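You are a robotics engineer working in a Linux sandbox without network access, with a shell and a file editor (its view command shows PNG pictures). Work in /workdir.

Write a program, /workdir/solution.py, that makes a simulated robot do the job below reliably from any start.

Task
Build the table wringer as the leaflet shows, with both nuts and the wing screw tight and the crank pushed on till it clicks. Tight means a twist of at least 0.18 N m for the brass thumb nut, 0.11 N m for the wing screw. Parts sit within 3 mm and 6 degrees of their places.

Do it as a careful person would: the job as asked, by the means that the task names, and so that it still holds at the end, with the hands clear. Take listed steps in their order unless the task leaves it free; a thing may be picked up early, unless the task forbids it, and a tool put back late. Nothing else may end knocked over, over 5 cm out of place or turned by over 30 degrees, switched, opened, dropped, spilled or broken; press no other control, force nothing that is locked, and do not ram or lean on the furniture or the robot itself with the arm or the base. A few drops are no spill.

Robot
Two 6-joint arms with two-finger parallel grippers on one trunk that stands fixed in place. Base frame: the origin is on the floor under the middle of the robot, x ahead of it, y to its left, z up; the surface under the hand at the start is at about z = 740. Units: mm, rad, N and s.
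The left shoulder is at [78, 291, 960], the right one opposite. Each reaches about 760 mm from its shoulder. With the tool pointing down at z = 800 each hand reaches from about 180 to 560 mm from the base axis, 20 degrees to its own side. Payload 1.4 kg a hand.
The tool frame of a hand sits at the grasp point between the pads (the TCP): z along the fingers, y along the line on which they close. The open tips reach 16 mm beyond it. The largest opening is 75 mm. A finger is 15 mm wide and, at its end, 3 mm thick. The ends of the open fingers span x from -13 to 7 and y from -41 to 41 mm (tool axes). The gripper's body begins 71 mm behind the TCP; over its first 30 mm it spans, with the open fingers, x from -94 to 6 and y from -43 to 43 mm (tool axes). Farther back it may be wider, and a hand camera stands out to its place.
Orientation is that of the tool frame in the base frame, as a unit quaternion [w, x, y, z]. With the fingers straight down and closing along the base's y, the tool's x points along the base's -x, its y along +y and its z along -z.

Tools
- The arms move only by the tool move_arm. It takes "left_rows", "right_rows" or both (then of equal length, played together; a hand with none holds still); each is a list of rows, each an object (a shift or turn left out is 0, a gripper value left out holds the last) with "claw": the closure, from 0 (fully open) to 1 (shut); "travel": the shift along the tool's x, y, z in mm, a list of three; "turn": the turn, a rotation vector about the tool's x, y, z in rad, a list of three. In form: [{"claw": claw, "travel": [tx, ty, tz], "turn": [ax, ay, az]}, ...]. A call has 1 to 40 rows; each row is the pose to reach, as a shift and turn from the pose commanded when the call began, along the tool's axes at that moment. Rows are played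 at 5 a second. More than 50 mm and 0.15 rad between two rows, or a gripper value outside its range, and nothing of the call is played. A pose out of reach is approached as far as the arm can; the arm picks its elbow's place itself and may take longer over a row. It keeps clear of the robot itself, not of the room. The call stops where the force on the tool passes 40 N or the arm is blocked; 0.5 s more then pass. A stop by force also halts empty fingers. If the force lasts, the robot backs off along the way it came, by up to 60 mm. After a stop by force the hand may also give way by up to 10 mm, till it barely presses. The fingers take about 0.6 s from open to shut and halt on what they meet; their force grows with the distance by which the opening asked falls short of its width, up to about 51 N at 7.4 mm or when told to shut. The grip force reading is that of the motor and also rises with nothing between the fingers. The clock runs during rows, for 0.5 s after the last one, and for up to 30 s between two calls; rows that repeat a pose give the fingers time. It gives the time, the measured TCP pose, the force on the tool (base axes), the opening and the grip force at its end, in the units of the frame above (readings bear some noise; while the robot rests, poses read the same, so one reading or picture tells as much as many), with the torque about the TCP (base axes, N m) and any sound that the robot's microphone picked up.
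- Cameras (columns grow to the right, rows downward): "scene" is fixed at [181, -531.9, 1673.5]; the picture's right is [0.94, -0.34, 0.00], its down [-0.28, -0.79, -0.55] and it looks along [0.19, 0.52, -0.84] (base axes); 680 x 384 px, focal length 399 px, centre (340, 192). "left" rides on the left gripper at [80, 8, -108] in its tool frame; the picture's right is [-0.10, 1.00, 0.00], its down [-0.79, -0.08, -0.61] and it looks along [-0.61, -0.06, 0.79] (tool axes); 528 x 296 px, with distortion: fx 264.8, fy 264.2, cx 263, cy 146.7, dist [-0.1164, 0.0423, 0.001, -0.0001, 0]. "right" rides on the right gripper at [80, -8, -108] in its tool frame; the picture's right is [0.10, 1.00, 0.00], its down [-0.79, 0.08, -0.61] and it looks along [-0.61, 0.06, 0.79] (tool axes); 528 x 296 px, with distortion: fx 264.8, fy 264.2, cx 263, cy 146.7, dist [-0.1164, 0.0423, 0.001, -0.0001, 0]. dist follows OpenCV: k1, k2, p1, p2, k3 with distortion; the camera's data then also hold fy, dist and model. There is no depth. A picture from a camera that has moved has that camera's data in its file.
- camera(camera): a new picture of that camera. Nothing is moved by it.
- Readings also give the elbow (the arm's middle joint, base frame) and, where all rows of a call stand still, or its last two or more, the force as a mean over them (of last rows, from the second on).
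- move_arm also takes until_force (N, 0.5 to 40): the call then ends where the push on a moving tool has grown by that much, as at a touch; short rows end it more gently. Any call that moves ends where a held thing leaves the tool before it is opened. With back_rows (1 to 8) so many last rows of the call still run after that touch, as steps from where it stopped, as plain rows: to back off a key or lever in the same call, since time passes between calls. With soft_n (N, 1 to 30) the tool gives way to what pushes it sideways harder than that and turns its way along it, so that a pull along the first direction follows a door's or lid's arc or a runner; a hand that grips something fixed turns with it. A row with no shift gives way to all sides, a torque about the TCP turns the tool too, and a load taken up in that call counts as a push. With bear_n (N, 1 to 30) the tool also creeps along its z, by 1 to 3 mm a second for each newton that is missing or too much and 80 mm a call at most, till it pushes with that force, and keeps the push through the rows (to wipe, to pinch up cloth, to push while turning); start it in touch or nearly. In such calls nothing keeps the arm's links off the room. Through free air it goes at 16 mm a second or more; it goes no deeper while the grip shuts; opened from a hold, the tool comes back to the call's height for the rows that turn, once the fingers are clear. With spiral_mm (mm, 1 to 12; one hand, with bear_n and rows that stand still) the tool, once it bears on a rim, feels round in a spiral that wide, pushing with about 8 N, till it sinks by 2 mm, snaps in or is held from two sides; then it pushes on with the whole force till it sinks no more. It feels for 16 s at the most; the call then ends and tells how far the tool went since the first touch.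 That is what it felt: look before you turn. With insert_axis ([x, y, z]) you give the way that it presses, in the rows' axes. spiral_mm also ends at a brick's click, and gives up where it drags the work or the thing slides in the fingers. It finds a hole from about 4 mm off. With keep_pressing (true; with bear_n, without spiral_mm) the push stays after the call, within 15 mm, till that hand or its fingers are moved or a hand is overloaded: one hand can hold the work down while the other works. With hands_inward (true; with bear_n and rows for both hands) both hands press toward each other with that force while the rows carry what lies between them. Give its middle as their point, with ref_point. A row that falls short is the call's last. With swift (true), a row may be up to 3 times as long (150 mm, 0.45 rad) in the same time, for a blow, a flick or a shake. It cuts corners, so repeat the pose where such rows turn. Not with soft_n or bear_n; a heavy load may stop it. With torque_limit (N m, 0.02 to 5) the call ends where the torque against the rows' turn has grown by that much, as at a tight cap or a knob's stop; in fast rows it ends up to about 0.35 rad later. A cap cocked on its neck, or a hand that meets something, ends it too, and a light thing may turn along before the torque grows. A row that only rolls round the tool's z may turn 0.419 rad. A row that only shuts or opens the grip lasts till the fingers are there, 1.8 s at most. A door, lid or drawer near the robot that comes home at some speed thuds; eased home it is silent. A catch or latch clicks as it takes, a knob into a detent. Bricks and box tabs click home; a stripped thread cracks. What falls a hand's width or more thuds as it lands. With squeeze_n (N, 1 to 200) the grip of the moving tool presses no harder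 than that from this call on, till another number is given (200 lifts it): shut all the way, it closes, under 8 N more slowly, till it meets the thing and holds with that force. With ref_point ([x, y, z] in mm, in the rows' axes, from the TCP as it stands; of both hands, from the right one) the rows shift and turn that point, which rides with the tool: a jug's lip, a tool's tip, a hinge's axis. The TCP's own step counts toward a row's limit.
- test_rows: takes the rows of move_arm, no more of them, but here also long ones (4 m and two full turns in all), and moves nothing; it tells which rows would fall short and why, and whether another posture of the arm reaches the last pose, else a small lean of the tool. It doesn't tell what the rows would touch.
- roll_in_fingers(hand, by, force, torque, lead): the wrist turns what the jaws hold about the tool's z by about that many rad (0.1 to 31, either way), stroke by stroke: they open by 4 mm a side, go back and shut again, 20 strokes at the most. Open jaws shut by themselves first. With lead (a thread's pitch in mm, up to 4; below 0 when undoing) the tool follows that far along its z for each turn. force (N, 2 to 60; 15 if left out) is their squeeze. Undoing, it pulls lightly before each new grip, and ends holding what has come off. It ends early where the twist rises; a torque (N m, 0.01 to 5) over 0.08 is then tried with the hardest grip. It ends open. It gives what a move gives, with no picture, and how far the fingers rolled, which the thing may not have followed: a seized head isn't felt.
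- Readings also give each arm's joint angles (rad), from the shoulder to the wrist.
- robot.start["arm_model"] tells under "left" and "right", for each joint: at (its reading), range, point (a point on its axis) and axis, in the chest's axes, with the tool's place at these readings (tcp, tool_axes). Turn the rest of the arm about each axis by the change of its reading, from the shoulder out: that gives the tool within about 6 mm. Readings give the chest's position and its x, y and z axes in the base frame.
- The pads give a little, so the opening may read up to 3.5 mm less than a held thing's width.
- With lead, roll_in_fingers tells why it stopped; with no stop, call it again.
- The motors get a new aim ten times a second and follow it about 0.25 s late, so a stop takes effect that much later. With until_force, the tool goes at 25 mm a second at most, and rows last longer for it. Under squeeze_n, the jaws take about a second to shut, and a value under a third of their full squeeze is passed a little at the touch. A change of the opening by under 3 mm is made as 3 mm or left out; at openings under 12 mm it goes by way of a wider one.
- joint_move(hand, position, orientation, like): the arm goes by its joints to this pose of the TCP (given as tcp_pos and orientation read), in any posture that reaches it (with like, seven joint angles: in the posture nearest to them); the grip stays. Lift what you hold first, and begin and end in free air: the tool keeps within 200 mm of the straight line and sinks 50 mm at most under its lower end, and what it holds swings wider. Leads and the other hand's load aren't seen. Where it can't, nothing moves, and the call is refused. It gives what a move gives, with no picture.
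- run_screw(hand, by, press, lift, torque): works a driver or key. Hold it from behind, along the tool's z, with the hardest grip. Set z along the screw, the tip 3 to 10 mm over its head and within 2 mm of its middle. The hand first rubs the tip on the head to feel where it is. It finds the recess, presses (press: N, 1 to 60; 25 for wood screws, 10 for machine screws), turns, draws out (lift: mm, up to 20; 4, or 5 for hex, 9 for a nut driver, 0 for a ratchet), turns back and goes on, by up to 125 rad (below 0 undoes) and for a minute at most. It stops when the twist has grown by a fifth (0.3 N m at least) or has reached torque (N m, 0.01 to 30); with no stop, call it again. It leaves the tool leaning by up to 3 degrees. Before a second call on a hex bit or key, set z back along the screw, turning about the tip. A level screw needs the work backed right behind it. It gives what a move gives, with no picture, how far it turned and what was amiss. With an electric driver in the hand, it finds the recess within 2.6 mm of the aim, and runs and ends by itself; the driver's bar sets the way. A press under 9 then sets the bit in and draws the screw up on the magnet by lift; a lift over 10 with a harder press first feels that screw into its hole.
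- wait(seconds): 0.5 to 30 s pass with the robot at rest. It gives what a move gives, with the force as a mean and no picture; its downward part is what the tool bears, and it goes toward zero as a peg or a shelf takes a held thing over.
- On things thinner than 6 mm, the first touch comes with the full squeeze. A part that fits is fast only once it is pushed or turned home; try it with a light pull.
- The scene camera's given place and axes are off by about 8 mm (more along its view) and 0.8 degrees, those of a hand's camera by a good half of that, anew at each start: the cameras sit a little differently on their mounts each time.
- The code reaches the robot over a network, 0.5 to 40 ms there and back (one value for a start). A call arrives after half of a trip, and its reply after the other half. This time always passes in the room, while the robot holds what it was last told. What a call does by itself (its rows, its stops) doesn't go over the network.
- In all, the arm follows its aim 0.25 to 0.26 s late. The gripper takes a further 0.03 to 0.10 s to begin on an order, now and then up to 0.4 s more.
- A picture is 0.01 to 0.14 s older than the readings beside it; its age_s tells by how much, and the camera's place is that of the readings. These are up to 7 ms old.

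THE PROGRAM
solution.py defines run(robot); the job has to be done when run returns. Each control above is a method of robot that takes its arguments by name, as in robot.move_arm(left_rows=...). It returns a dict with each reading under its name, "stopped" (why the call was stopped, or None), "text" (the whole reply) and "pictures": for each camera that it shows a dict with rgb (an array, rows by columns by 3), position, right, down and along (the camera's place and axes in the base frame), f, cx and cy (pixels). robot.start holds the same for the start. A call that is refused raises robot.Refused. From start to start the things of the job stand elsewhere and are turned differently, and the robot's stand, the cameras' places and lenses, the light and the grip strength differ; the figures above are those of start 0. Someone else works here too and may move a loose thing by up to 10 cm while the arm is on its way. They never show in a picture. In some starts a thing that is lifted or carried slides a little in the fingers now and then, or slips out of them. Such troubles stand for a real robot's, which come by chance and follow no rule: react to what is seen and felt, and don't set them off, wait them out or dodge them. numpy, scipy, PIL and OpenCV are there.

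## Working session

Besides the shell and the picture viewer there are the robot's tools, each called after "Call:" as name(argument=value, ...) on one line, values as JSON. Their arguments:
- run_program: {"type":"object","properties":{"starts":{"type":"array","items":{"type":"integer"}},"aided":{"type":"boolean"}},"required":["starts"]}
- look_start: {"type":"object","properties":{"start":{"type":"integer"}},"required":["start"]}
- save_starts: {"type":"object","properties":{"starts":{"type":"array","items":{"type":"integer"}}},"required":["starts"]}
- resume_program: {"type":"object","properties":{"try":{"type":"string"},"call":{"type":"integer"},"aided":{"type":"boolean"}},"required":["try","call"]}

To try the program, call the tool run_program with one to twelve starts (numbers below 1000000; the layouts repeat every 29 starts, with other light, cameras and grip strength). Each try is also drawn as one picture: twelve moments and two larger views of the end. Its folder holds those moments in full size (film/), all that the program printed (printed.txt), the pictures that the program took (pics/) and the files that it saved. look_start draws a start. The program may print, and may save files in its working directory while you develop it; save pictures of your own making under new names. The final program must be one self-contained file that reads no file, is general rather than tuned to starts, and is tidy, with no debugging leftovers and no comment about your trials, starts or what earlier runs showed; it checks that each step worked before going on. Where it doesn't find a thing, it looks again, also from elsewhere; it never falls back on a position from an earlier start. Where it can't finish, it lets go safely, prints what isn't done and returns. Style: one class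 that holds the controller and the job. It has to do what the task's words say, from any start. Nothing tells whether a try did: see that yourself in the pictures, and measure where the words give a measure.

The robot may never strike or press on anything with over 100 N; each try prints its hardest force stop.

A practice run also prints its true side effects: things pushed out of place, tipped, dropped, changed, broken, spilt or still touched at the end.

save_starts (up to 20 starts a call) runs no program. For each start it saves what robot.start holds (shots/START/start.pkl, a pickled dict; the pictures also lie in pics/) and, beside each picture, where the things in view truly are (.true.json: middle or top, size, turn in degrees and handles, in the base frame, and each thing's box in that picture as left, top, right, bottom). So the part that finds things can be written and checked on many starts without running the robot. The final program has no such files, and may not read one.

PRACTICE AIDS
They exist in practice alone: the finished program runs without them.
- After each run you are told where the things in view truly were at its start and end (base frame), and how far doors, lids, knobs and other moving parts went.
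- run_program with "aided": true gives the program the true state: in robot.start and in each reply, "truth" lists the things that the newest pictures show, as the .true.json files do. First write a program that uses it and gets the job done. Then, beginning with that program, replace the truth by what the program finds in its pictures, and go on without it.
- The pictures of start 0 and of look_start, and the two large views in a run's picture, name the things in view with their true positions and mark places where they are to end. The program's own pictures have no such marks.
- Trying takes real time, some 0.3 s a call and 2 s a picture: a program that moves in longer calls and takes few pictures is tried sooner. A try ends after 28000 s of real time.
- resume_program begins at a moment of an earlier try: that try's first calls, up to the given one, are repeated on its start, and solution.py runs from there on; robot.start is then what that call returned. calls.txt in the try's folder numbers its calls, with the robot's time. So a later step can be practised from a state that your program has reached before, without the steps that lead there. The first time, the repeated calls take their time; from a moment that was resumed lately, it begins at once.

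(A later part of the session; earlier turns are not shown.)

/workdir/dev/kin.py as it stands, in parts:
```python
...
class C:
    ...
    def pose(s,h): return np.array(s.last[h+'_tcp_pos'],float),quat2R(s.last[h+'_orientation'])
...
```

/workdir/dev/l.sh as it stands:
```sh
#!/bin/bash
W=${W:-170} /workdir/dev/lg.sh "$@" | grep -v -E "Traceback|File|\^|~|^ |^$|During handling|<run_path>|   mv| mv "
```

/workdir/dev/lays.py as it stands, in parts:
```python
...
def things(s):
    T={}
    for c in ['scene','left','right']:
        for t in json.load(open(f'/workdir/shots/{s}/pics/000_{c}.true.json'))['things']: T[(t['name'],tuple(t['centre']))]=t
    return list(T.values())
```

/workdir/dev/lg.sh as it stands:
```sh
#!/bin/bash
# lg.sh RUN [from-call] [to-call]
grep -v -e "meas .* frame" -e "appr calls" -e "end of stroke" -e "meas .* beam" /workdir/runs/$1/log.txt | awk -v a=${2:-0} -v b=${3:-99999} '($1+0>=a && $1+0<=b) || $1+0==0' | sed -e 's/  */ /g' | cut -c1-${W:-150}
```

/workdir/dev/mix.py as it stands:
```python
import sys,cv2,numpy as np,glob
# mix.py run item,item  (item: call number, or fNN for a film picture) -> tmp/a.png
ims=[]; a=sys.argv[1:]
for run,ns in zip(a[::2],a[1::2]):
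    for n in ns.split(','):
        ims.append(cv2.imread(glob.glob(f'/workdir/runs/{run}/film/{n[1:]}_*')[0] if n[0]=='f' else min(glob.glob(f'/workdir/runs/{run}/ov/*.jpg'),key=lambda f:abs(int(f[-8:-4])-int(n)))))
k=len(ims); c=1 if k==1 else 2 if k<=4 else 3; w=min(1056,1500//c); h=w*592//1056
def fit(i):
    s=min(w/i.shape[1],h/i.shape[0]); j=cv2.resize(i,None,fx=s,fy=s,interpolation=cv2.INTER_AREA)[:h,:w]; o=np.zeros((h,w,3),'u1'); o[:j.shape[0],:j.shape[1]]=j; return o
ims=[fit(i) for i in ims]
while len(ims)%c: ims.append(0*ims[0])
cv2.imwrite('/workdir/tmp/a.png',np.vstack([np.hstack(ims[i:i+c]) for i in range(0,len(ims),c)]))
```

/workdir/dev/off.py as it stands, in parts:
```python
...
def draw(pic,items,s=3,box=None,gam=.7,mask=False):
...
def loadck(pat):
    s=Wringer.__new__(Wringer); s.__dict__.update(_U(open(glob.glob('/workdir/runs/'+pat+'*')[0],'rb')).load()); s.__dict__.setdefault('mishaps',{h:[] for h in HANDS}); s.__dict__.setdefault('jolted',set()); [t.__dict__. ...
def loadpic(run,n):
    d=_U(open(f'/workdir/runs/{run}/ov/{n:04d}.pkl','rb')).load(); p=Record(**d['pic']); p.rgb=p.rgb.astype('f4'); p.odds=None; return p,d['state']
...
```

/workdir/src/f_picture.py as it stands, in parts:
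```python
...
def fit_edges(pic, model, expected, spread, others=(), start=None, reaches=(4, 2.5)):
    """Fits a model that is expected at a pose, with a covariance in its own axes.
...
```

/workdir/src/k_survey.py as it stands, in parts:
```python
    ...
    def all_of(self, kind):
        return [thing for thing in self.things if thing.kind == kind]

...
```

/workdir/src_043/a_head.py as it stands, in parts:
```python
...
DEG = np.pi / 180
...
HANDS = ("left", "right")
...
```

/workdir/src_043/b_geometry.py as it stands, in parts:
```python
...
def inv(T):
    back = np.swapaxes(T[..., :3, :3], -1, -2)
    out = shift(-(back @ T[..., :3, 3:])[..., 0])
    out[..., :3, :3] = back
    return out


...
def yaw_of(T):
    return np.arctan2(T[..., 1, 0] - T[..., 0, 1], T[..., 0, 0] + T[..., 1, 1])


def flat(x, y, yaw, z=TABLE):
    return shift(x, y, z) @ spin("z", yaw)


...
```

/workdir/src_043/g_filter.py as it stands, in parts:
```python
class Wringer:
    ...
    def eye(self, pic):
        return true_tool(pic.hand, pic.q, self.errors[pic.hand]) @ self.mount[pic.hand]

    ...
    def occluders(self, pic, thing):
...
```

```bash
cd /workdir; W=190 dev/l.sh 043_start223 1100 1230 | grep -v "creep\|appr" | head -70
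```

```text
1101 1856s meas 1101 board share 0.14 n 234 sur 1 BAD [-1.1 6.2 0.2] [0. 0. 1.6]
1101 1856s meas 1101 board share 0.23 n 249 sur 2 BAD [5.5 6.3 0.2] [0. 0. 3.2]
1104 1859s meas 1104 board share 0.19 n 245 sur 5 BAD [13.5 0.6 -0.1] [ 0. -0. -4.5]
1104 1859s meas 1104 board share 0.28 n 247 sur 2 BAD [-2.8 -5.8 -0.7] [-0.1 -0. -3.7]
1107 1863s SETBACK the board is not where it was
1107 1863s RECOVER
1112 1870s meas 1112 board share 0.42 n 200 sur 1 BAD [ 0. 0. -0.6] [-0. -0. -0.]
1112 1870s INSTALL board [ 0. -57.6 88. ]
1112 1870s TUG board left [177.7 -18.2 740. ] z [-16. 6. -98.] y [36. 93. 0.] reach 0.697 tip [ 39.8 -12.5 20. ]
1115 1878s meas 1115 board share 0.00 n 0 sur 2542 BAD [-6.6 29.7 -1.7] [ 7.9 1.6 -3. ]
1117 1882s meas 1117 board share 0.20 n 179 sur 2 BAD [ 0.4 -8.9 -0. ] [-0. 0. 2.3]
1117 1882s meas 1117 board share 0.32 n 183 sur 2 BAD [-5.7 -7. 0.1] [-0. 0. 0.2]
1119 1885s SETBACK the board is not where it was
1119 1885s RECOVER
1125 1899s meas 1125 board share 0.46 n 227 sur 11 BAD [-24.1 -2.5 3.2] [ 0.6 1. -0.1]
1125 1899s INSTALL board [ 0. -57.6 88. ]
1125 1899s SETBACK the board is out of reach
1125 1899s RECOVER
1130 1921s meas 1130 board share 0.54 n 106 sur 0 BAD [ 0.1 -0. 0.1] [-0. -0. 0.]
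1130 1921s INSTALL board [ 0. -57.6 88. ]
1130 1921s PLAN board right cost 6.3 tilt -10 lean 0 at [-19.9 0. 11. ] [265.6 -39.8 740. ] -> [ 401.1 -438. 777.5] cpu 0.9
1130 1921s PLAN board right cost 5.5 tilt 15 lean 25 at [ 1.8 2.9 -0.1] [ 401.1 -438. 777.5] -> [ 445.8 -105.7 828. ] cpu 0.9
1135 1934s meas 1135 board share 0.64 n 107 sur 1 BAD [-5.9 -2.5 0.3] [-0. 0. 1.1]
1135 1934s meas 1135 board share 0.64 n 107 sur 1 [-5.9 -2.5 0.3] [-0. 0. 1.2]
1138 1938s shut 49.1 [-2.7, -1.3, 1.6]
1140 1940s load 1140 board share 0.50 n 42 w 49.1 [0. 0. 0.] [0. 0. 0.]
1140 1940s route cpu 4.2 rows None
1140 1940s route cpu 3.8 rows None
1140 1940s route cpu 4.4 rows None
1140 1940s SETBACK the right hand finds no clear way
1140 1940s RECOVER
1140 1940s route cpu 2.5 rows None
1140 1940s route cpu 2.2 rows 16
1142 1962s load 1142 board share 0.29 n 86 w 49.1 [0. 0. 0.] [0. 0. 0.]
1147 1968s meas 1147 board share 0.96 n 165 sur 6 [-7.8 0. 0.4] [ 0. 0. -0.3]
1147 1968s INSTALL board [ 0. -57.6 88. ]
1147 1968s PLAN board right cost 3.1 tilt 10 lean 0 at [39.9 0. 11. ] [279.9 53.1 740. ] -> [ 400.8 -437.7 777.5] cpu 0.9
1147 1968s PLAN board right cost 5.5 tilt 15 lean 25 at [ 1.8 2.9 -0.1] [ 400.8 -437.7 777.5] -> [ 445.7 -105.3 828. ] cpu 0.9
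1150 1972s meas 1150 board share 0.95 n 101 sur 1 [-0. -1.5 -0.2] [-0. 0. -0.2]
1155 1978s shut 49.1 [0.2, 1.9, 1.6]
1157 1980s load 1157 board share 1.00 n 78 w 49.1 [-0.1 0.1 1. ] [0. 0.1 0.8]
1159 1988s load 1159 board share 1.00 n 81 w 49.1 [0.6 0.1 1.6] [-0. -4.6 0.4]
1164 1994s meas 1164 board share 0.97 n 101 sur 1 [-2. -1.1 0.2] [0. 0. 0.]
1164 1994s PLAN board right cost 5.0 tilt 15 lean 25 at [ 1.8 2.9 -0.1] [ 402.5 -436.6 777.5] -> [ 445.7 -105.3 828. ] cpu 0.2
1167 1997s meas 1167 board share 0.98 n 164 sur 0 [-0.2 -0.7 -0.3] [ 0. -0.1 0.2]
1171 2003s shut 49.1 [0.4, -1.5, 4.1]
1173 2005s load 1173 board share 0.92 n 157 w 49.1 [-0.1 -0. 0.6] [0.1 0.1 0.3]
1175 2008s load 1175 board share 0.97 n 156 w 49.1 [0.3 0.1 0.3] [0. 0.1 0.3]
1179 2012s load 1179 board share 0.97 n 156 w 49.1 [0.3 0. 0.3] [0.1 0.1 0.3]
1192 2025s GAUGE 1192 board [ 0.5 -0.1 -0.9] True 0.99/151 [ 0. 0.4 -0. ]
1192 2025s CK board cpu 217 rss 412
1192 2025s INSTALL guide [ 60. -57.6 100. ]
1192 2025s PLAN guide right cost 2.7 tilt -20 lean 0 at [-0.7 0. 13.1] [ 396. -522. 740.] -> [484.4 -59.7 840. ] cpu 0.2
1195 2030s meas 1195 guide share 0.95 n 71 sur 0 [ 0.2 -1. 0.3] [-0. -0. -0.]
1199 2035s shut 19.5 [8.5, -2.5, 1.0]
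1201 2037s load 1201 guide share 0.89 n 65 w 19.1 [ 4.4 -0. -0.3] [0.1 0.7 0. ]
1203 2042s load 1203 guide share 1.00 n 66 w 19.1 [ 0.4 -0.1 -0.5] [-0.1 0. -0.1]
1207 2046s load 1207 guide share 0.98 n 66 w 19.1 [ 0.2 -0.1 -0.2] [-0.1 0.3 -0.1]
1221 2059s GAUGE 1221 guide [-1.3 -0.8 -0.5] True 0.96/68 [ -3.2 2.4 -135. ]
1221 2059s CK guide cpu 219 rss 412
1221 2059s INSTALL guide [-60. -57.6 100. ]
1221 2059s PLAN guide right cost 2.1 tilt 0 lean 0 at [ 0. 0. 13.] [ 470.9 -421.6 740. ] -> [ 406.8 -151.3 840. ] cpu 0.3
1224 2065s meas 1224 guide share 0.98 n 76 sur 1 [ 0.9 -1.7 0.5] [-0. -0.1 -0. ]
1228 2070s shut 19.9 [3.0, -0.5, 4.0]
1230 2072s load 1230 guide share 0.93 n 68 w 19.9 [0.2 0. 0.9] [ 0.1 0.4 -0. ]
```

```bash
cd /workdir; W=190 dev/l.sh 043_start223 990 1100 | grep -v "creep\|appr" | head -50; python3 dev/mix.py 043_start223 1095,1101,1130,1135,1140,1142
```

```text
1015 1719s > move_arm | stopped in row 14 (right hand): the torque grew by the amount asked; the commanded pose is now the measured one
1023 1728s CK screw cpu 157 rss 412
1023 1728s INSTALL board [ 0. 57.6 88. ]
1023 1728s PLAN board right cost 3.1 tilt 10 lean 0 at [-40.1 0. 11. ] [ 521.5 -299.4 740. ] -> [ 401.8 -414.1 777.5] cpu 0.9
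1023 1728s PLAN board right cost 4.8 tilt 0 lean -25 at [ 0. -3. -0.3] [ 401.8 -414.1 777.5] -> [358. -31.3 828. ] cpu 0.9
1026 1734s meas 1026 board share 1.00 n 191 sur 1 [-0.1 0.6 -0.8] [0.1 0. 0.2]
1030 1739s shut 49.1 [7.1, -1.2, 2.3]
1032 1740s load 1032 board share 0.98 n 169 w 49.1 [-1.5 0.1 1.4] [-0.1 -0.4 -0.4]
1034 1743s load 1034 board share 0.98 n 169 w 49.1 [-1.4 0. 1.4] [-0.2 -0.4 -0.4]
1039 1748s meas 1039 board share 1.00 n 196 sur 2 [3.5 1. 0.2] [-0. -0.1 0.3]
1039 1748s PLAN board right cost 4.4 tilt 0 lean -25 at [ 0. -3. -0.3] [ 404.3 -413.2 777.5] -> [358. -31.3 828. ] cpu 0.3
1042 1752s meas 1042 board share 0.91 n 177 sur 2 [ 0.8 1.9 -0.6] [0. 0. 0.2]
1046 1757s shut 49.1 [-4.4, 0.2, 3.5]
1048 1759s load 1048 board share 0.87 n 136 w 49.1 [0.3 0.2 1.1] [-0.1 0.2 -0.4]
1048 1759s route cpu 3.3 rows None
1048 1759s route cpu 2.8 rows 26
1049 1770s > move_arm | heard: thud stopped in row 21 (right hand): the held thing left the tool; the commanded pose is now the measured one
1049 1770s SETBACK the board slipped from the fingers
1049 1770s RECOVER
1052 1776s meas 1052 board share 0.30 n 216 sur 0 BAD [-0.2 2.2 -0.1] [0. 0. 1.9]
1052 1776s INSTALL board [ 0. 57.6 88. ]
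1052 1776s PLAN board right cost 3.6 tilt 38 lean 0 at [-40.3 0. 10.9] [ 684.8 -362.5 740. ] -> [ 401.5 -414.2 777.5] cpu 0.8
1052 1776s PLAN board right cost 4.8 tilt 0 lean -25 at [ 0. -3. -0.3] [ 401.5 -414.2 777.5] -> [357.9 -31.4 828. ] cpu 0.8
1055 1787s meas 1055 board share 1.00 n 149 sur 1 [ 0. -1.1 -0.8] [ 0. 0. -0.3]
1059 1793s shut 48.8 [-0.9, 0.2, 2.8]
1061 1795s load 1061 board share 0.99 n 120 w 48.8 [-1.4 0.1 1.4] [ 0.3 -0. -0.1]
1063 1798s load 1063 board share 0.92 n 120 w 48.8 [-1. 0.1 1.3] [ 0.2 -0. 0. ]
1068 1803s meas 1068 board share 0.99 n 152 sur 1 [ 2. -1.2 -0.2] [ 0. 0.1 -0.2]
1068 1803s PLAN board right cost 4.4 tilt 0 lean -25 at [ 0. -3. -0.3] [ 403.3 -415.4 777.5] -> [357.9 -31.4 828. ] cpu 0.3
1071 1808s meas 1071 board share 0.98 n 174 sur 0 [ 0.7 -0.3 -0. ] [ 0. -0. 0.1]
1075 1813s shut 49.1 [-7.7, 0.9, 3.5]
1077 1815s load 1077 board share 0.93 n 132 w 49.1 [-1.1 0.2 1. ] [-0.3 0.3 -0.5]
1077 1815s route cpu 1.1 rows 28
1079 1823s load 1079 board share 0.91 n 135 w 49.1 [-1.3 0.2 1.3] [-0.2 0.1 -0.4]
1083 1826s load 1083 board share 0.94 n 133 w 49.1 [-1.1 0.1 1.1] [-0.1 0.3 -0.4]
1097 1840s GAUGE 1097 board [-0.8 0.2 -0.5] True 0.96/179 [-0.1 0.1 -0.1]
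1097 1840s CK board cpu 172 rss 412
1097 1840s INSTALL board [ 0. -57.6 88. ]
1097 1840s TUG board left [225.7 -36.8 740. ] z [ 1. -26. -97.] y [100. 6. 0.] reach 0.603 tip [-0.1 0.7 20.4]
1098 1850s ARRIVAL right [-6.8 1.7 2.7]
```

View /workdir/tmp/a.png

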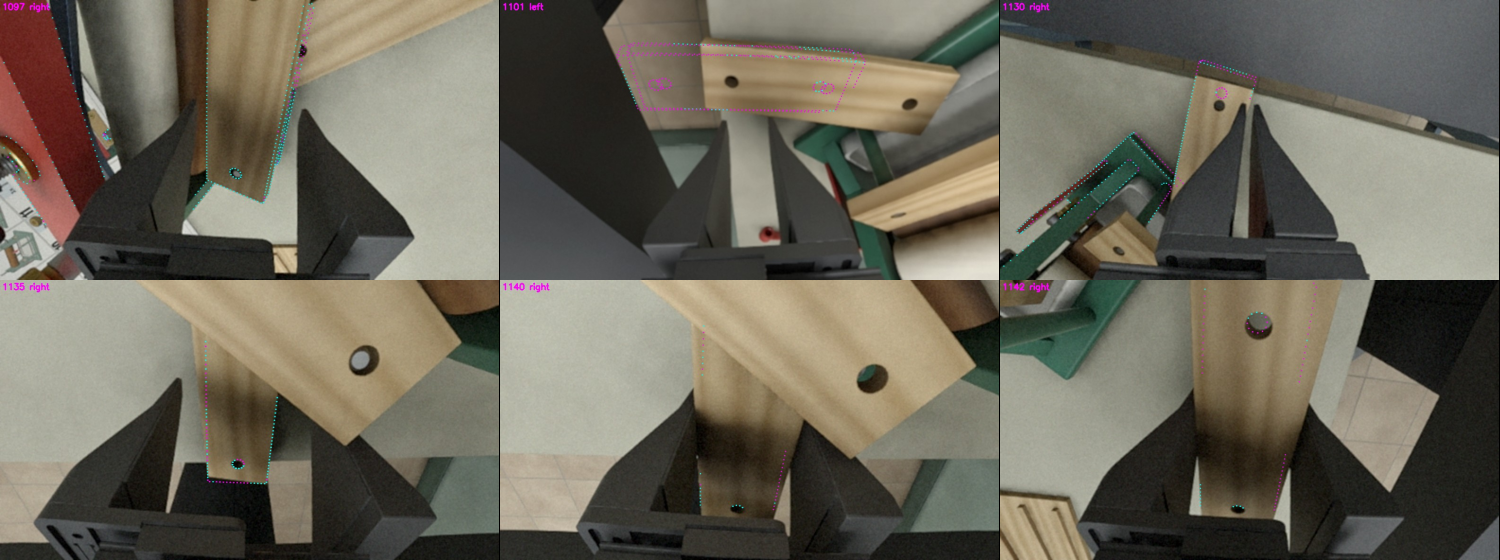

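```bash
cd /workdir; for r in runs/039_* runs/04[0-3]_*; do n=$(grep -c "slipped" $r/log.txt); echo "$r L$(( ${r##*start} % 29 )) $(grep -c DONE $r/log.txt) | $(grep -h "SETBACK" $r/log.txt | sed 's/.*SETBACK the //; s/from the fingers//; s/ is not where it was/ moved/; s/ hand was stopped.*/ STOP/' | cut -c1-34 | uniq -c | awk '{$1=($1>1?$1"x":""); printf "%s;", $0}' | cut -c1-260)"; done
```

```text
runs/039_start112 L25  | 
runs/039_start113 L26  | 
runs/039_start114 L27  | 
runs/039_start115 L28  | 
runs/039_start117 L1  | 
runs/039_start118 L2  | 
runs/039_start125 L9  | 
runs/039_start133 L17  | 
runs/040_start112 L25 0 | 3x pan has slid in the fingers; left STOP;5x block moved;
runs/040_start113 L26 1 |  block does not sit in its place; right hand finds no clear way;
runs/040_start114 L27 1 | 
runs/040_start119 L3 0 |  pan has slid in the fingers;5x left STOP;
runs/040_start121 L5 0 | 5x left STOP;
runs/040_start122 L6 1 |  pan slipped; crank slipped;
runs/040_start123 L7 0 | 5x crank does not click home;
runs/040_start124 L8 1 |  beam moved;
runs/040_start133 L17 0 |  right STOP;4x grip on the spring missed;
runs/041_start144 L28 0 |  left hand does not get to where it;6x 250 459s SETBACK there is no room;
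runs/041_start149 L4 0 | 4x bearing moved;7x nut is out of reach;
runs/041_start155 L10 1 |  bearing moved;3x block does not sit in its place;
runs/041_start156 L11 0 | 7x board does not get nearer to its p;
runs/041_start157 L12 0 |  left STOP; block moved; beam moved;7x collar is out of reach;
runs/041_start158 L13 1 | 
runs/041_start159 L14 1 |  grip on the screw missed;
runs/041_start160 L15 0 |  bearing slipped; bearing moved; bearing does not go in; bearing does not sit in its place; place of the bearing is out of rea;
runs/041_start161 L16 1 |  bearing moved; collar can't be made out in the fi;
runs/042_start173 L28 0 | 
runs/042_start178 L4 0 |  136 280s SETBACK not found: bearin; except Setback as e: s.log('SE;
runs/042_start182 L8 0 | 
runs/042_start185 L11 0 | 
runs/042_start186 L12 0 | 
runs/042_start188 L14 0 | 
runs/043_start202 L28 1 |  screw does not get tight; guide moved;
runs/043_start203 L0 1 |  spring slipped;
runs/043_start207 L4 1 | 
runs/043_start214 L11 0 |  pan slipped;7x collar moved;
runs/043_start215 L12 1 |  wooden roller has slid in the fing;2x beam moved; board does not get nearer to its p; board moved;
runs/043_start222 L19 0 | 2x beam does not get nearer to its pl; beam moved; beam does not get nearer to its pl; collar can't be made out in the fi; board slipped; right STOP; board moved; right STOP; board moved; board is out of reach; board moved;
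runs/043_start223 L20 1 |  board slipped;2x board moved; board is out of reach; right hand finds no clear way; crank does not click home;
runs/043_start225 L22 0 |  right STOP; right hand does not get to where i; collar can't be made out in the fi;2x nut does not get tight; nut does not sit in its place;3x nut moved;
runs/043_start226 L23 0 |  pan can't be made out in the finge; pan slipped; pan can't be made out in the finge; pan slipped; pan does not sit in its place;grep: runs/039_start112/log.txt: No such file or directory
grep: runs/039_start112/log.txt: No such file or directory
grep: runs/039_start112/log.txt: No such file or directory
grep: runs/039_start113/log.txt: No such file or directory
grep: runs/039_start113/log.txt: No such file or directory
grep: runs/039_start113/log.txt: No such file or directory
grep: runs/039_start114/log.txt: No such file or directory
grep: runs/039_start114/log.txt: No such file or directory
grep: runs/039_start114/log.txt: No such file or directory
grep: runs/039_start115/log.txt: No such file or directory
grep: runs/039_start115/log.txt: No such file or directory
grep: runs/039_start115/log.txt: No such file or directory
grep: runs/039_start117/log.txt: No such file or directory
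grep: runs/039_start117/log.txt: No such file or directory
grep: runs/039_start117/log.txt: No such file or directory
grep: runs/039_start118/log.txt: No such file or directory
grep: runs/039_start118/log.txt: No such file or directory
grep: runs/039_start118/log.txt: No such file or directory
grep: runs/039_start125/log.txt: No such file or directory
grep: runs/039_start125/log.txt: No such file or directory
grep: runs/039_start125/log.txt: No such file or directory
grep: runs/039_start133/log.txt: No such file or directory
grep: runs/039_start133/log.txt: No such file or directory
grep: runs/039_start133/log.txt: No such file or directory
```

```bash
cd /workdir; grep -n "def seek" -A28 src/f_picture.py; grep -n "def fit_edges" -A52 src/f_picture.py; cat > tmp/t2.py <<'E'
exec(open('/workdir/dev/off.py').read())
run='043_start223'; s=loadck(run+'/ck1097'); ims=[]
for n in (1052,1101,1104,1112,1117,1125,1130,1135):
    pic,st=loadpic(run,n); s.things=st['things']; s.errors=st['errors']; s.frame=s.things[0]; s.load={h:None for h in HANDS}
    th=min((t for t in s.all_of('board') if not t.seat),key=lambda t:t.pose[0,3]); lost=th.lost; th.lost=True
    back=inv(s.eye(pic)); best=None
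    for x,y,yaw in product(range(230,290,15),range(-60,0,15),(-15,0,15)):
      P=flat(x,y,yaw_of(s.things[0].pose)*0+ (yaw-0)*DEG,748)
      f=fit_edges(pic,th.model,back@P,np.diag([100]*3+[.02]*3),s.occluders(pic,th),reaches=(10,6,4,2.5))
      if best is None or f.share*f.count>best.share*best.count: best=f
    T=inv(back)@best.T; print(n,th.pose[:3,3].round(),round(yaw_of(th.pose)/DEG),'->',T[:3,3].round(),round(yaw_of(T)/DEG),'up',T[2,:3].round(2),round(best.share,2),round(best.count))
    ims.append(cv2.resize(draw(pic,[(th.model,best.T)],2),None,fx=.45,fy=.45,interpolation=cv2.INTER_AREA))
cv2.imwrite('tmp/a.png',np.vstack([np.hstack(ims[:4]),np.hstack(ims[4:])])[...,::-1])
E
OMP_NUM_THREADS=1 python3 tmp/t2.py
```

```text
149:def seek(pic, model, T, motions, spread, others=()):
150-    """The best fit of a model that may have made any of some motions, in its own axes."""
151-    edges = visible_edges(pic, model, T, others)
152-    if len(edges.points) < 8:
153-        return fit_edges(pic, model, T, spread, others)
154-    points = apply(T @ motions, edges.points)
155-    pixels, aside, fits = project(pic, points), 1.5 * edges.normals, []
156-    step = norm(sample(pic.rgb, pixels + aside) - sample(pic.rgb, pixels - aside))
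157-    score = (np.minimum(step, 40) * in_view(pic, points)) @ edges.weights
158-    for _ in range(3):
159-        best = score.argmax()
160-        fits.append(fit_edges(pic, model, T @ motions[best], spread, others))
161-        score[norm(pixels - pixels[best]).mean(1) < 4] = 0
162-    return max(fits, key=lambda fit: fit.share * min(fit.count / edges.weights.sum() + 0.3, 1))
163-
164-
165-# The edges of a finger that its own camera sees: both ends (x, y beyond the pad, z), the number
166-# of points, and on which side the finger lies.
167-FINGER_EDGES = (((6.55, 2.7, 15.7), (6.56, 7.5, -11.5), 8, 1),
168-                ((6.56, 7.5, -11.5), (6.76, 23.1, -49.3), 14, 1),
169-                ((6.3, 0.1, 15.7), (-4.4, 0.1, 15.6), 4, -1),
170-                ((-4.4, 0.1, 15.6), (-17.0, 0.1, 1.7), 8, -1),
171-                ((-17.0, 0.1, 1.7), (-40.4, 1.7, -24.3), 10, -1))
172-
173-
174-def finger_edges(pic, mounts, width):
175-    """The pixels of the fingers' outlines for a stack of mounts, and the outward normals."""
176-    points, steps = [], []
177-    for side, (a, b, count, sense) in product((1, -1), FINGER_EDGES):
123:def fit_edges(pic, model, expected, spread, others=(), start=None, reaches=(4, 2.5)):
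124-    """Fits a model that is expected at a pose, with a covariance in its own axes.
125-
126-    Gives the pose, the share of the edges that were found, and the picture's information."""
127-    T, prior = expected if start is None else start, np.linalg.inv(spread)
128-    for reach in reaches:
129-        edges = visible_edges(pic, model, T, others)
130-        if len(edges.points) < 8:
131-            return Record(T=T, share=0.0, count=0, info=np.zeros((6, 6)), edges=edges)
132-        offsets, sizes = colour_steps(pic, edges, reach)
133-        merit = np.minimum(sizes / 30, 1) * np.sqrt(sizes / np.maximum(sizes[:, :1], 1e-6))
134-        for width in np.geomspace(0.8 * reach, max(0.25 * reach, 0.6), 5):
135-            moved = ((project(pic, apply(T, edges.points)) - edges.pixels) * edges.normals).sum(1)
136-            misses = offsets - moved[:, None]
137-            weights = merit / (1 + (misses / width) ** 2) ** 2
138-            best = np.arange(len(moved)), weights.argmax(1)
139-            miss, weight = misses[best], weights[best] * edges.weights * 0.5 / width ** 2
140-            J = edge_jacobian(pic, T, edges)
141-            info = J.T @ (J * weight[:, None])
142-            pull = J.T @ (weight * miss) - prior @ untwist(inv(expected) @ T)
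143-            T = T @ twist(np.linalg.solve(info + prior, pull))
144-    edges.found, edges.miss, edges.weight = (abs(miss) < 1.0) & (weight > 0), miss, weight
145-    share = np.average(edges.found, weights=edges.weights * edges.plain)
146-    return Record(T=T, share=share, count=edges.weights.sum(), info=info, edges=edges)
147-
148-
149-def seek(pic, model, T, motions, spread, others=()):
150-    """The best fit of a model that may have made any of some motions, in its own axes."""
151-    edges = visible_edges(pic, model, T, others)
152-    if len(edges.points) < 8:
153-        return fit_edges(pic, model, T, spread, others)
154-    points = apply(T @ motions, edges.points)
155-    pixels, aside, fits = project(pic, points), 1.5 * edges.normals, []
156-    step = norm(sample(pic.rgb, pixels + aside) - sample(pic.rgb, pixels - aside))
157-    score = (np.minimum(step, 40) * in_view(pic, points)) @ edges.weights
158-    for _ in range(3):
159-        best = score.argmax()
160-        fits.append(fit_edges(pic, model, T @ motions[best], spread, others))
161-        score[norm(pixels - pixels[best]).mean(1) < 4] = 0
162-    return max(fits, key=lambda fit: fit.share * min(fit.count / edges.weights.sum() + 0.3, 1))
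163-
164-
165-# The edges of a finger that its own camera sees: both ends (x, y beyond the pad, z), the number
166-# of points, and on which side the finger lies.
167-FINGER_EDGES = (((6.55, 2.7, 15.7), (6.56, 7.5, -11.5), 8, 1),
168-                ((6.56, 7.5, -11.5), (6.76, 23.1, -49.3), 14, 1),
169-                ((6.3, 0.1, 15.7), (-4.4, 0.1, 15.6), 4, -1),
170-                ((-4.4, 0.1, 15.6), (-17.0, 0.1, 1.7), 8, -1),
171-                ((-17.0, 0.1, 1.7), (-40.4, 1.7, -24.3), 10, -1))
172-
173-
174-def finger_edges(pic, mounts, width):
175-    """The pixels of the fingers' outlines for a stack of mounts, and the outward normals."""
1052 [353.  29. 944.] 44 -> [248. -45. 740.] -3 up [ 0.17 -0.05  0.98] 0.61 179
1101 [226. -37. 740.] 173 -> [275. -45. 751.] -9 up [ 0.08 -0.13  0.99] 0.55 229
1104 [226. -37. 740.] 173 -> [278. -37. 759.] -3 up [ 0.18 -0.15  0.97] 0.97 248
1112 [226. -37. 740.] 173 -> [277. -43. 753.] -6 up [ 0.11 -0.16  0.98] 0.82 111
1117 [178. -18. 740.] 89 -> [276. -35. 758.] -3 up [ 0.2  -0.07  0.98] 1.0 152
1125 [178. -18. 740.] 89 -> [276. -36. 757.] -3 up [ 0.18 -0.14  0.97] 0.98 246
1130 [250. -44. 740.] 171 -> [276. -37. 759.] -2 up [ 0.22 -0.07  0.97] 1.0 102
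1135 [266. -40. 740.] 174 -> [277. -36. 757.] -3 up [ 0.18 -0.14  0.97] 0.99 109
```

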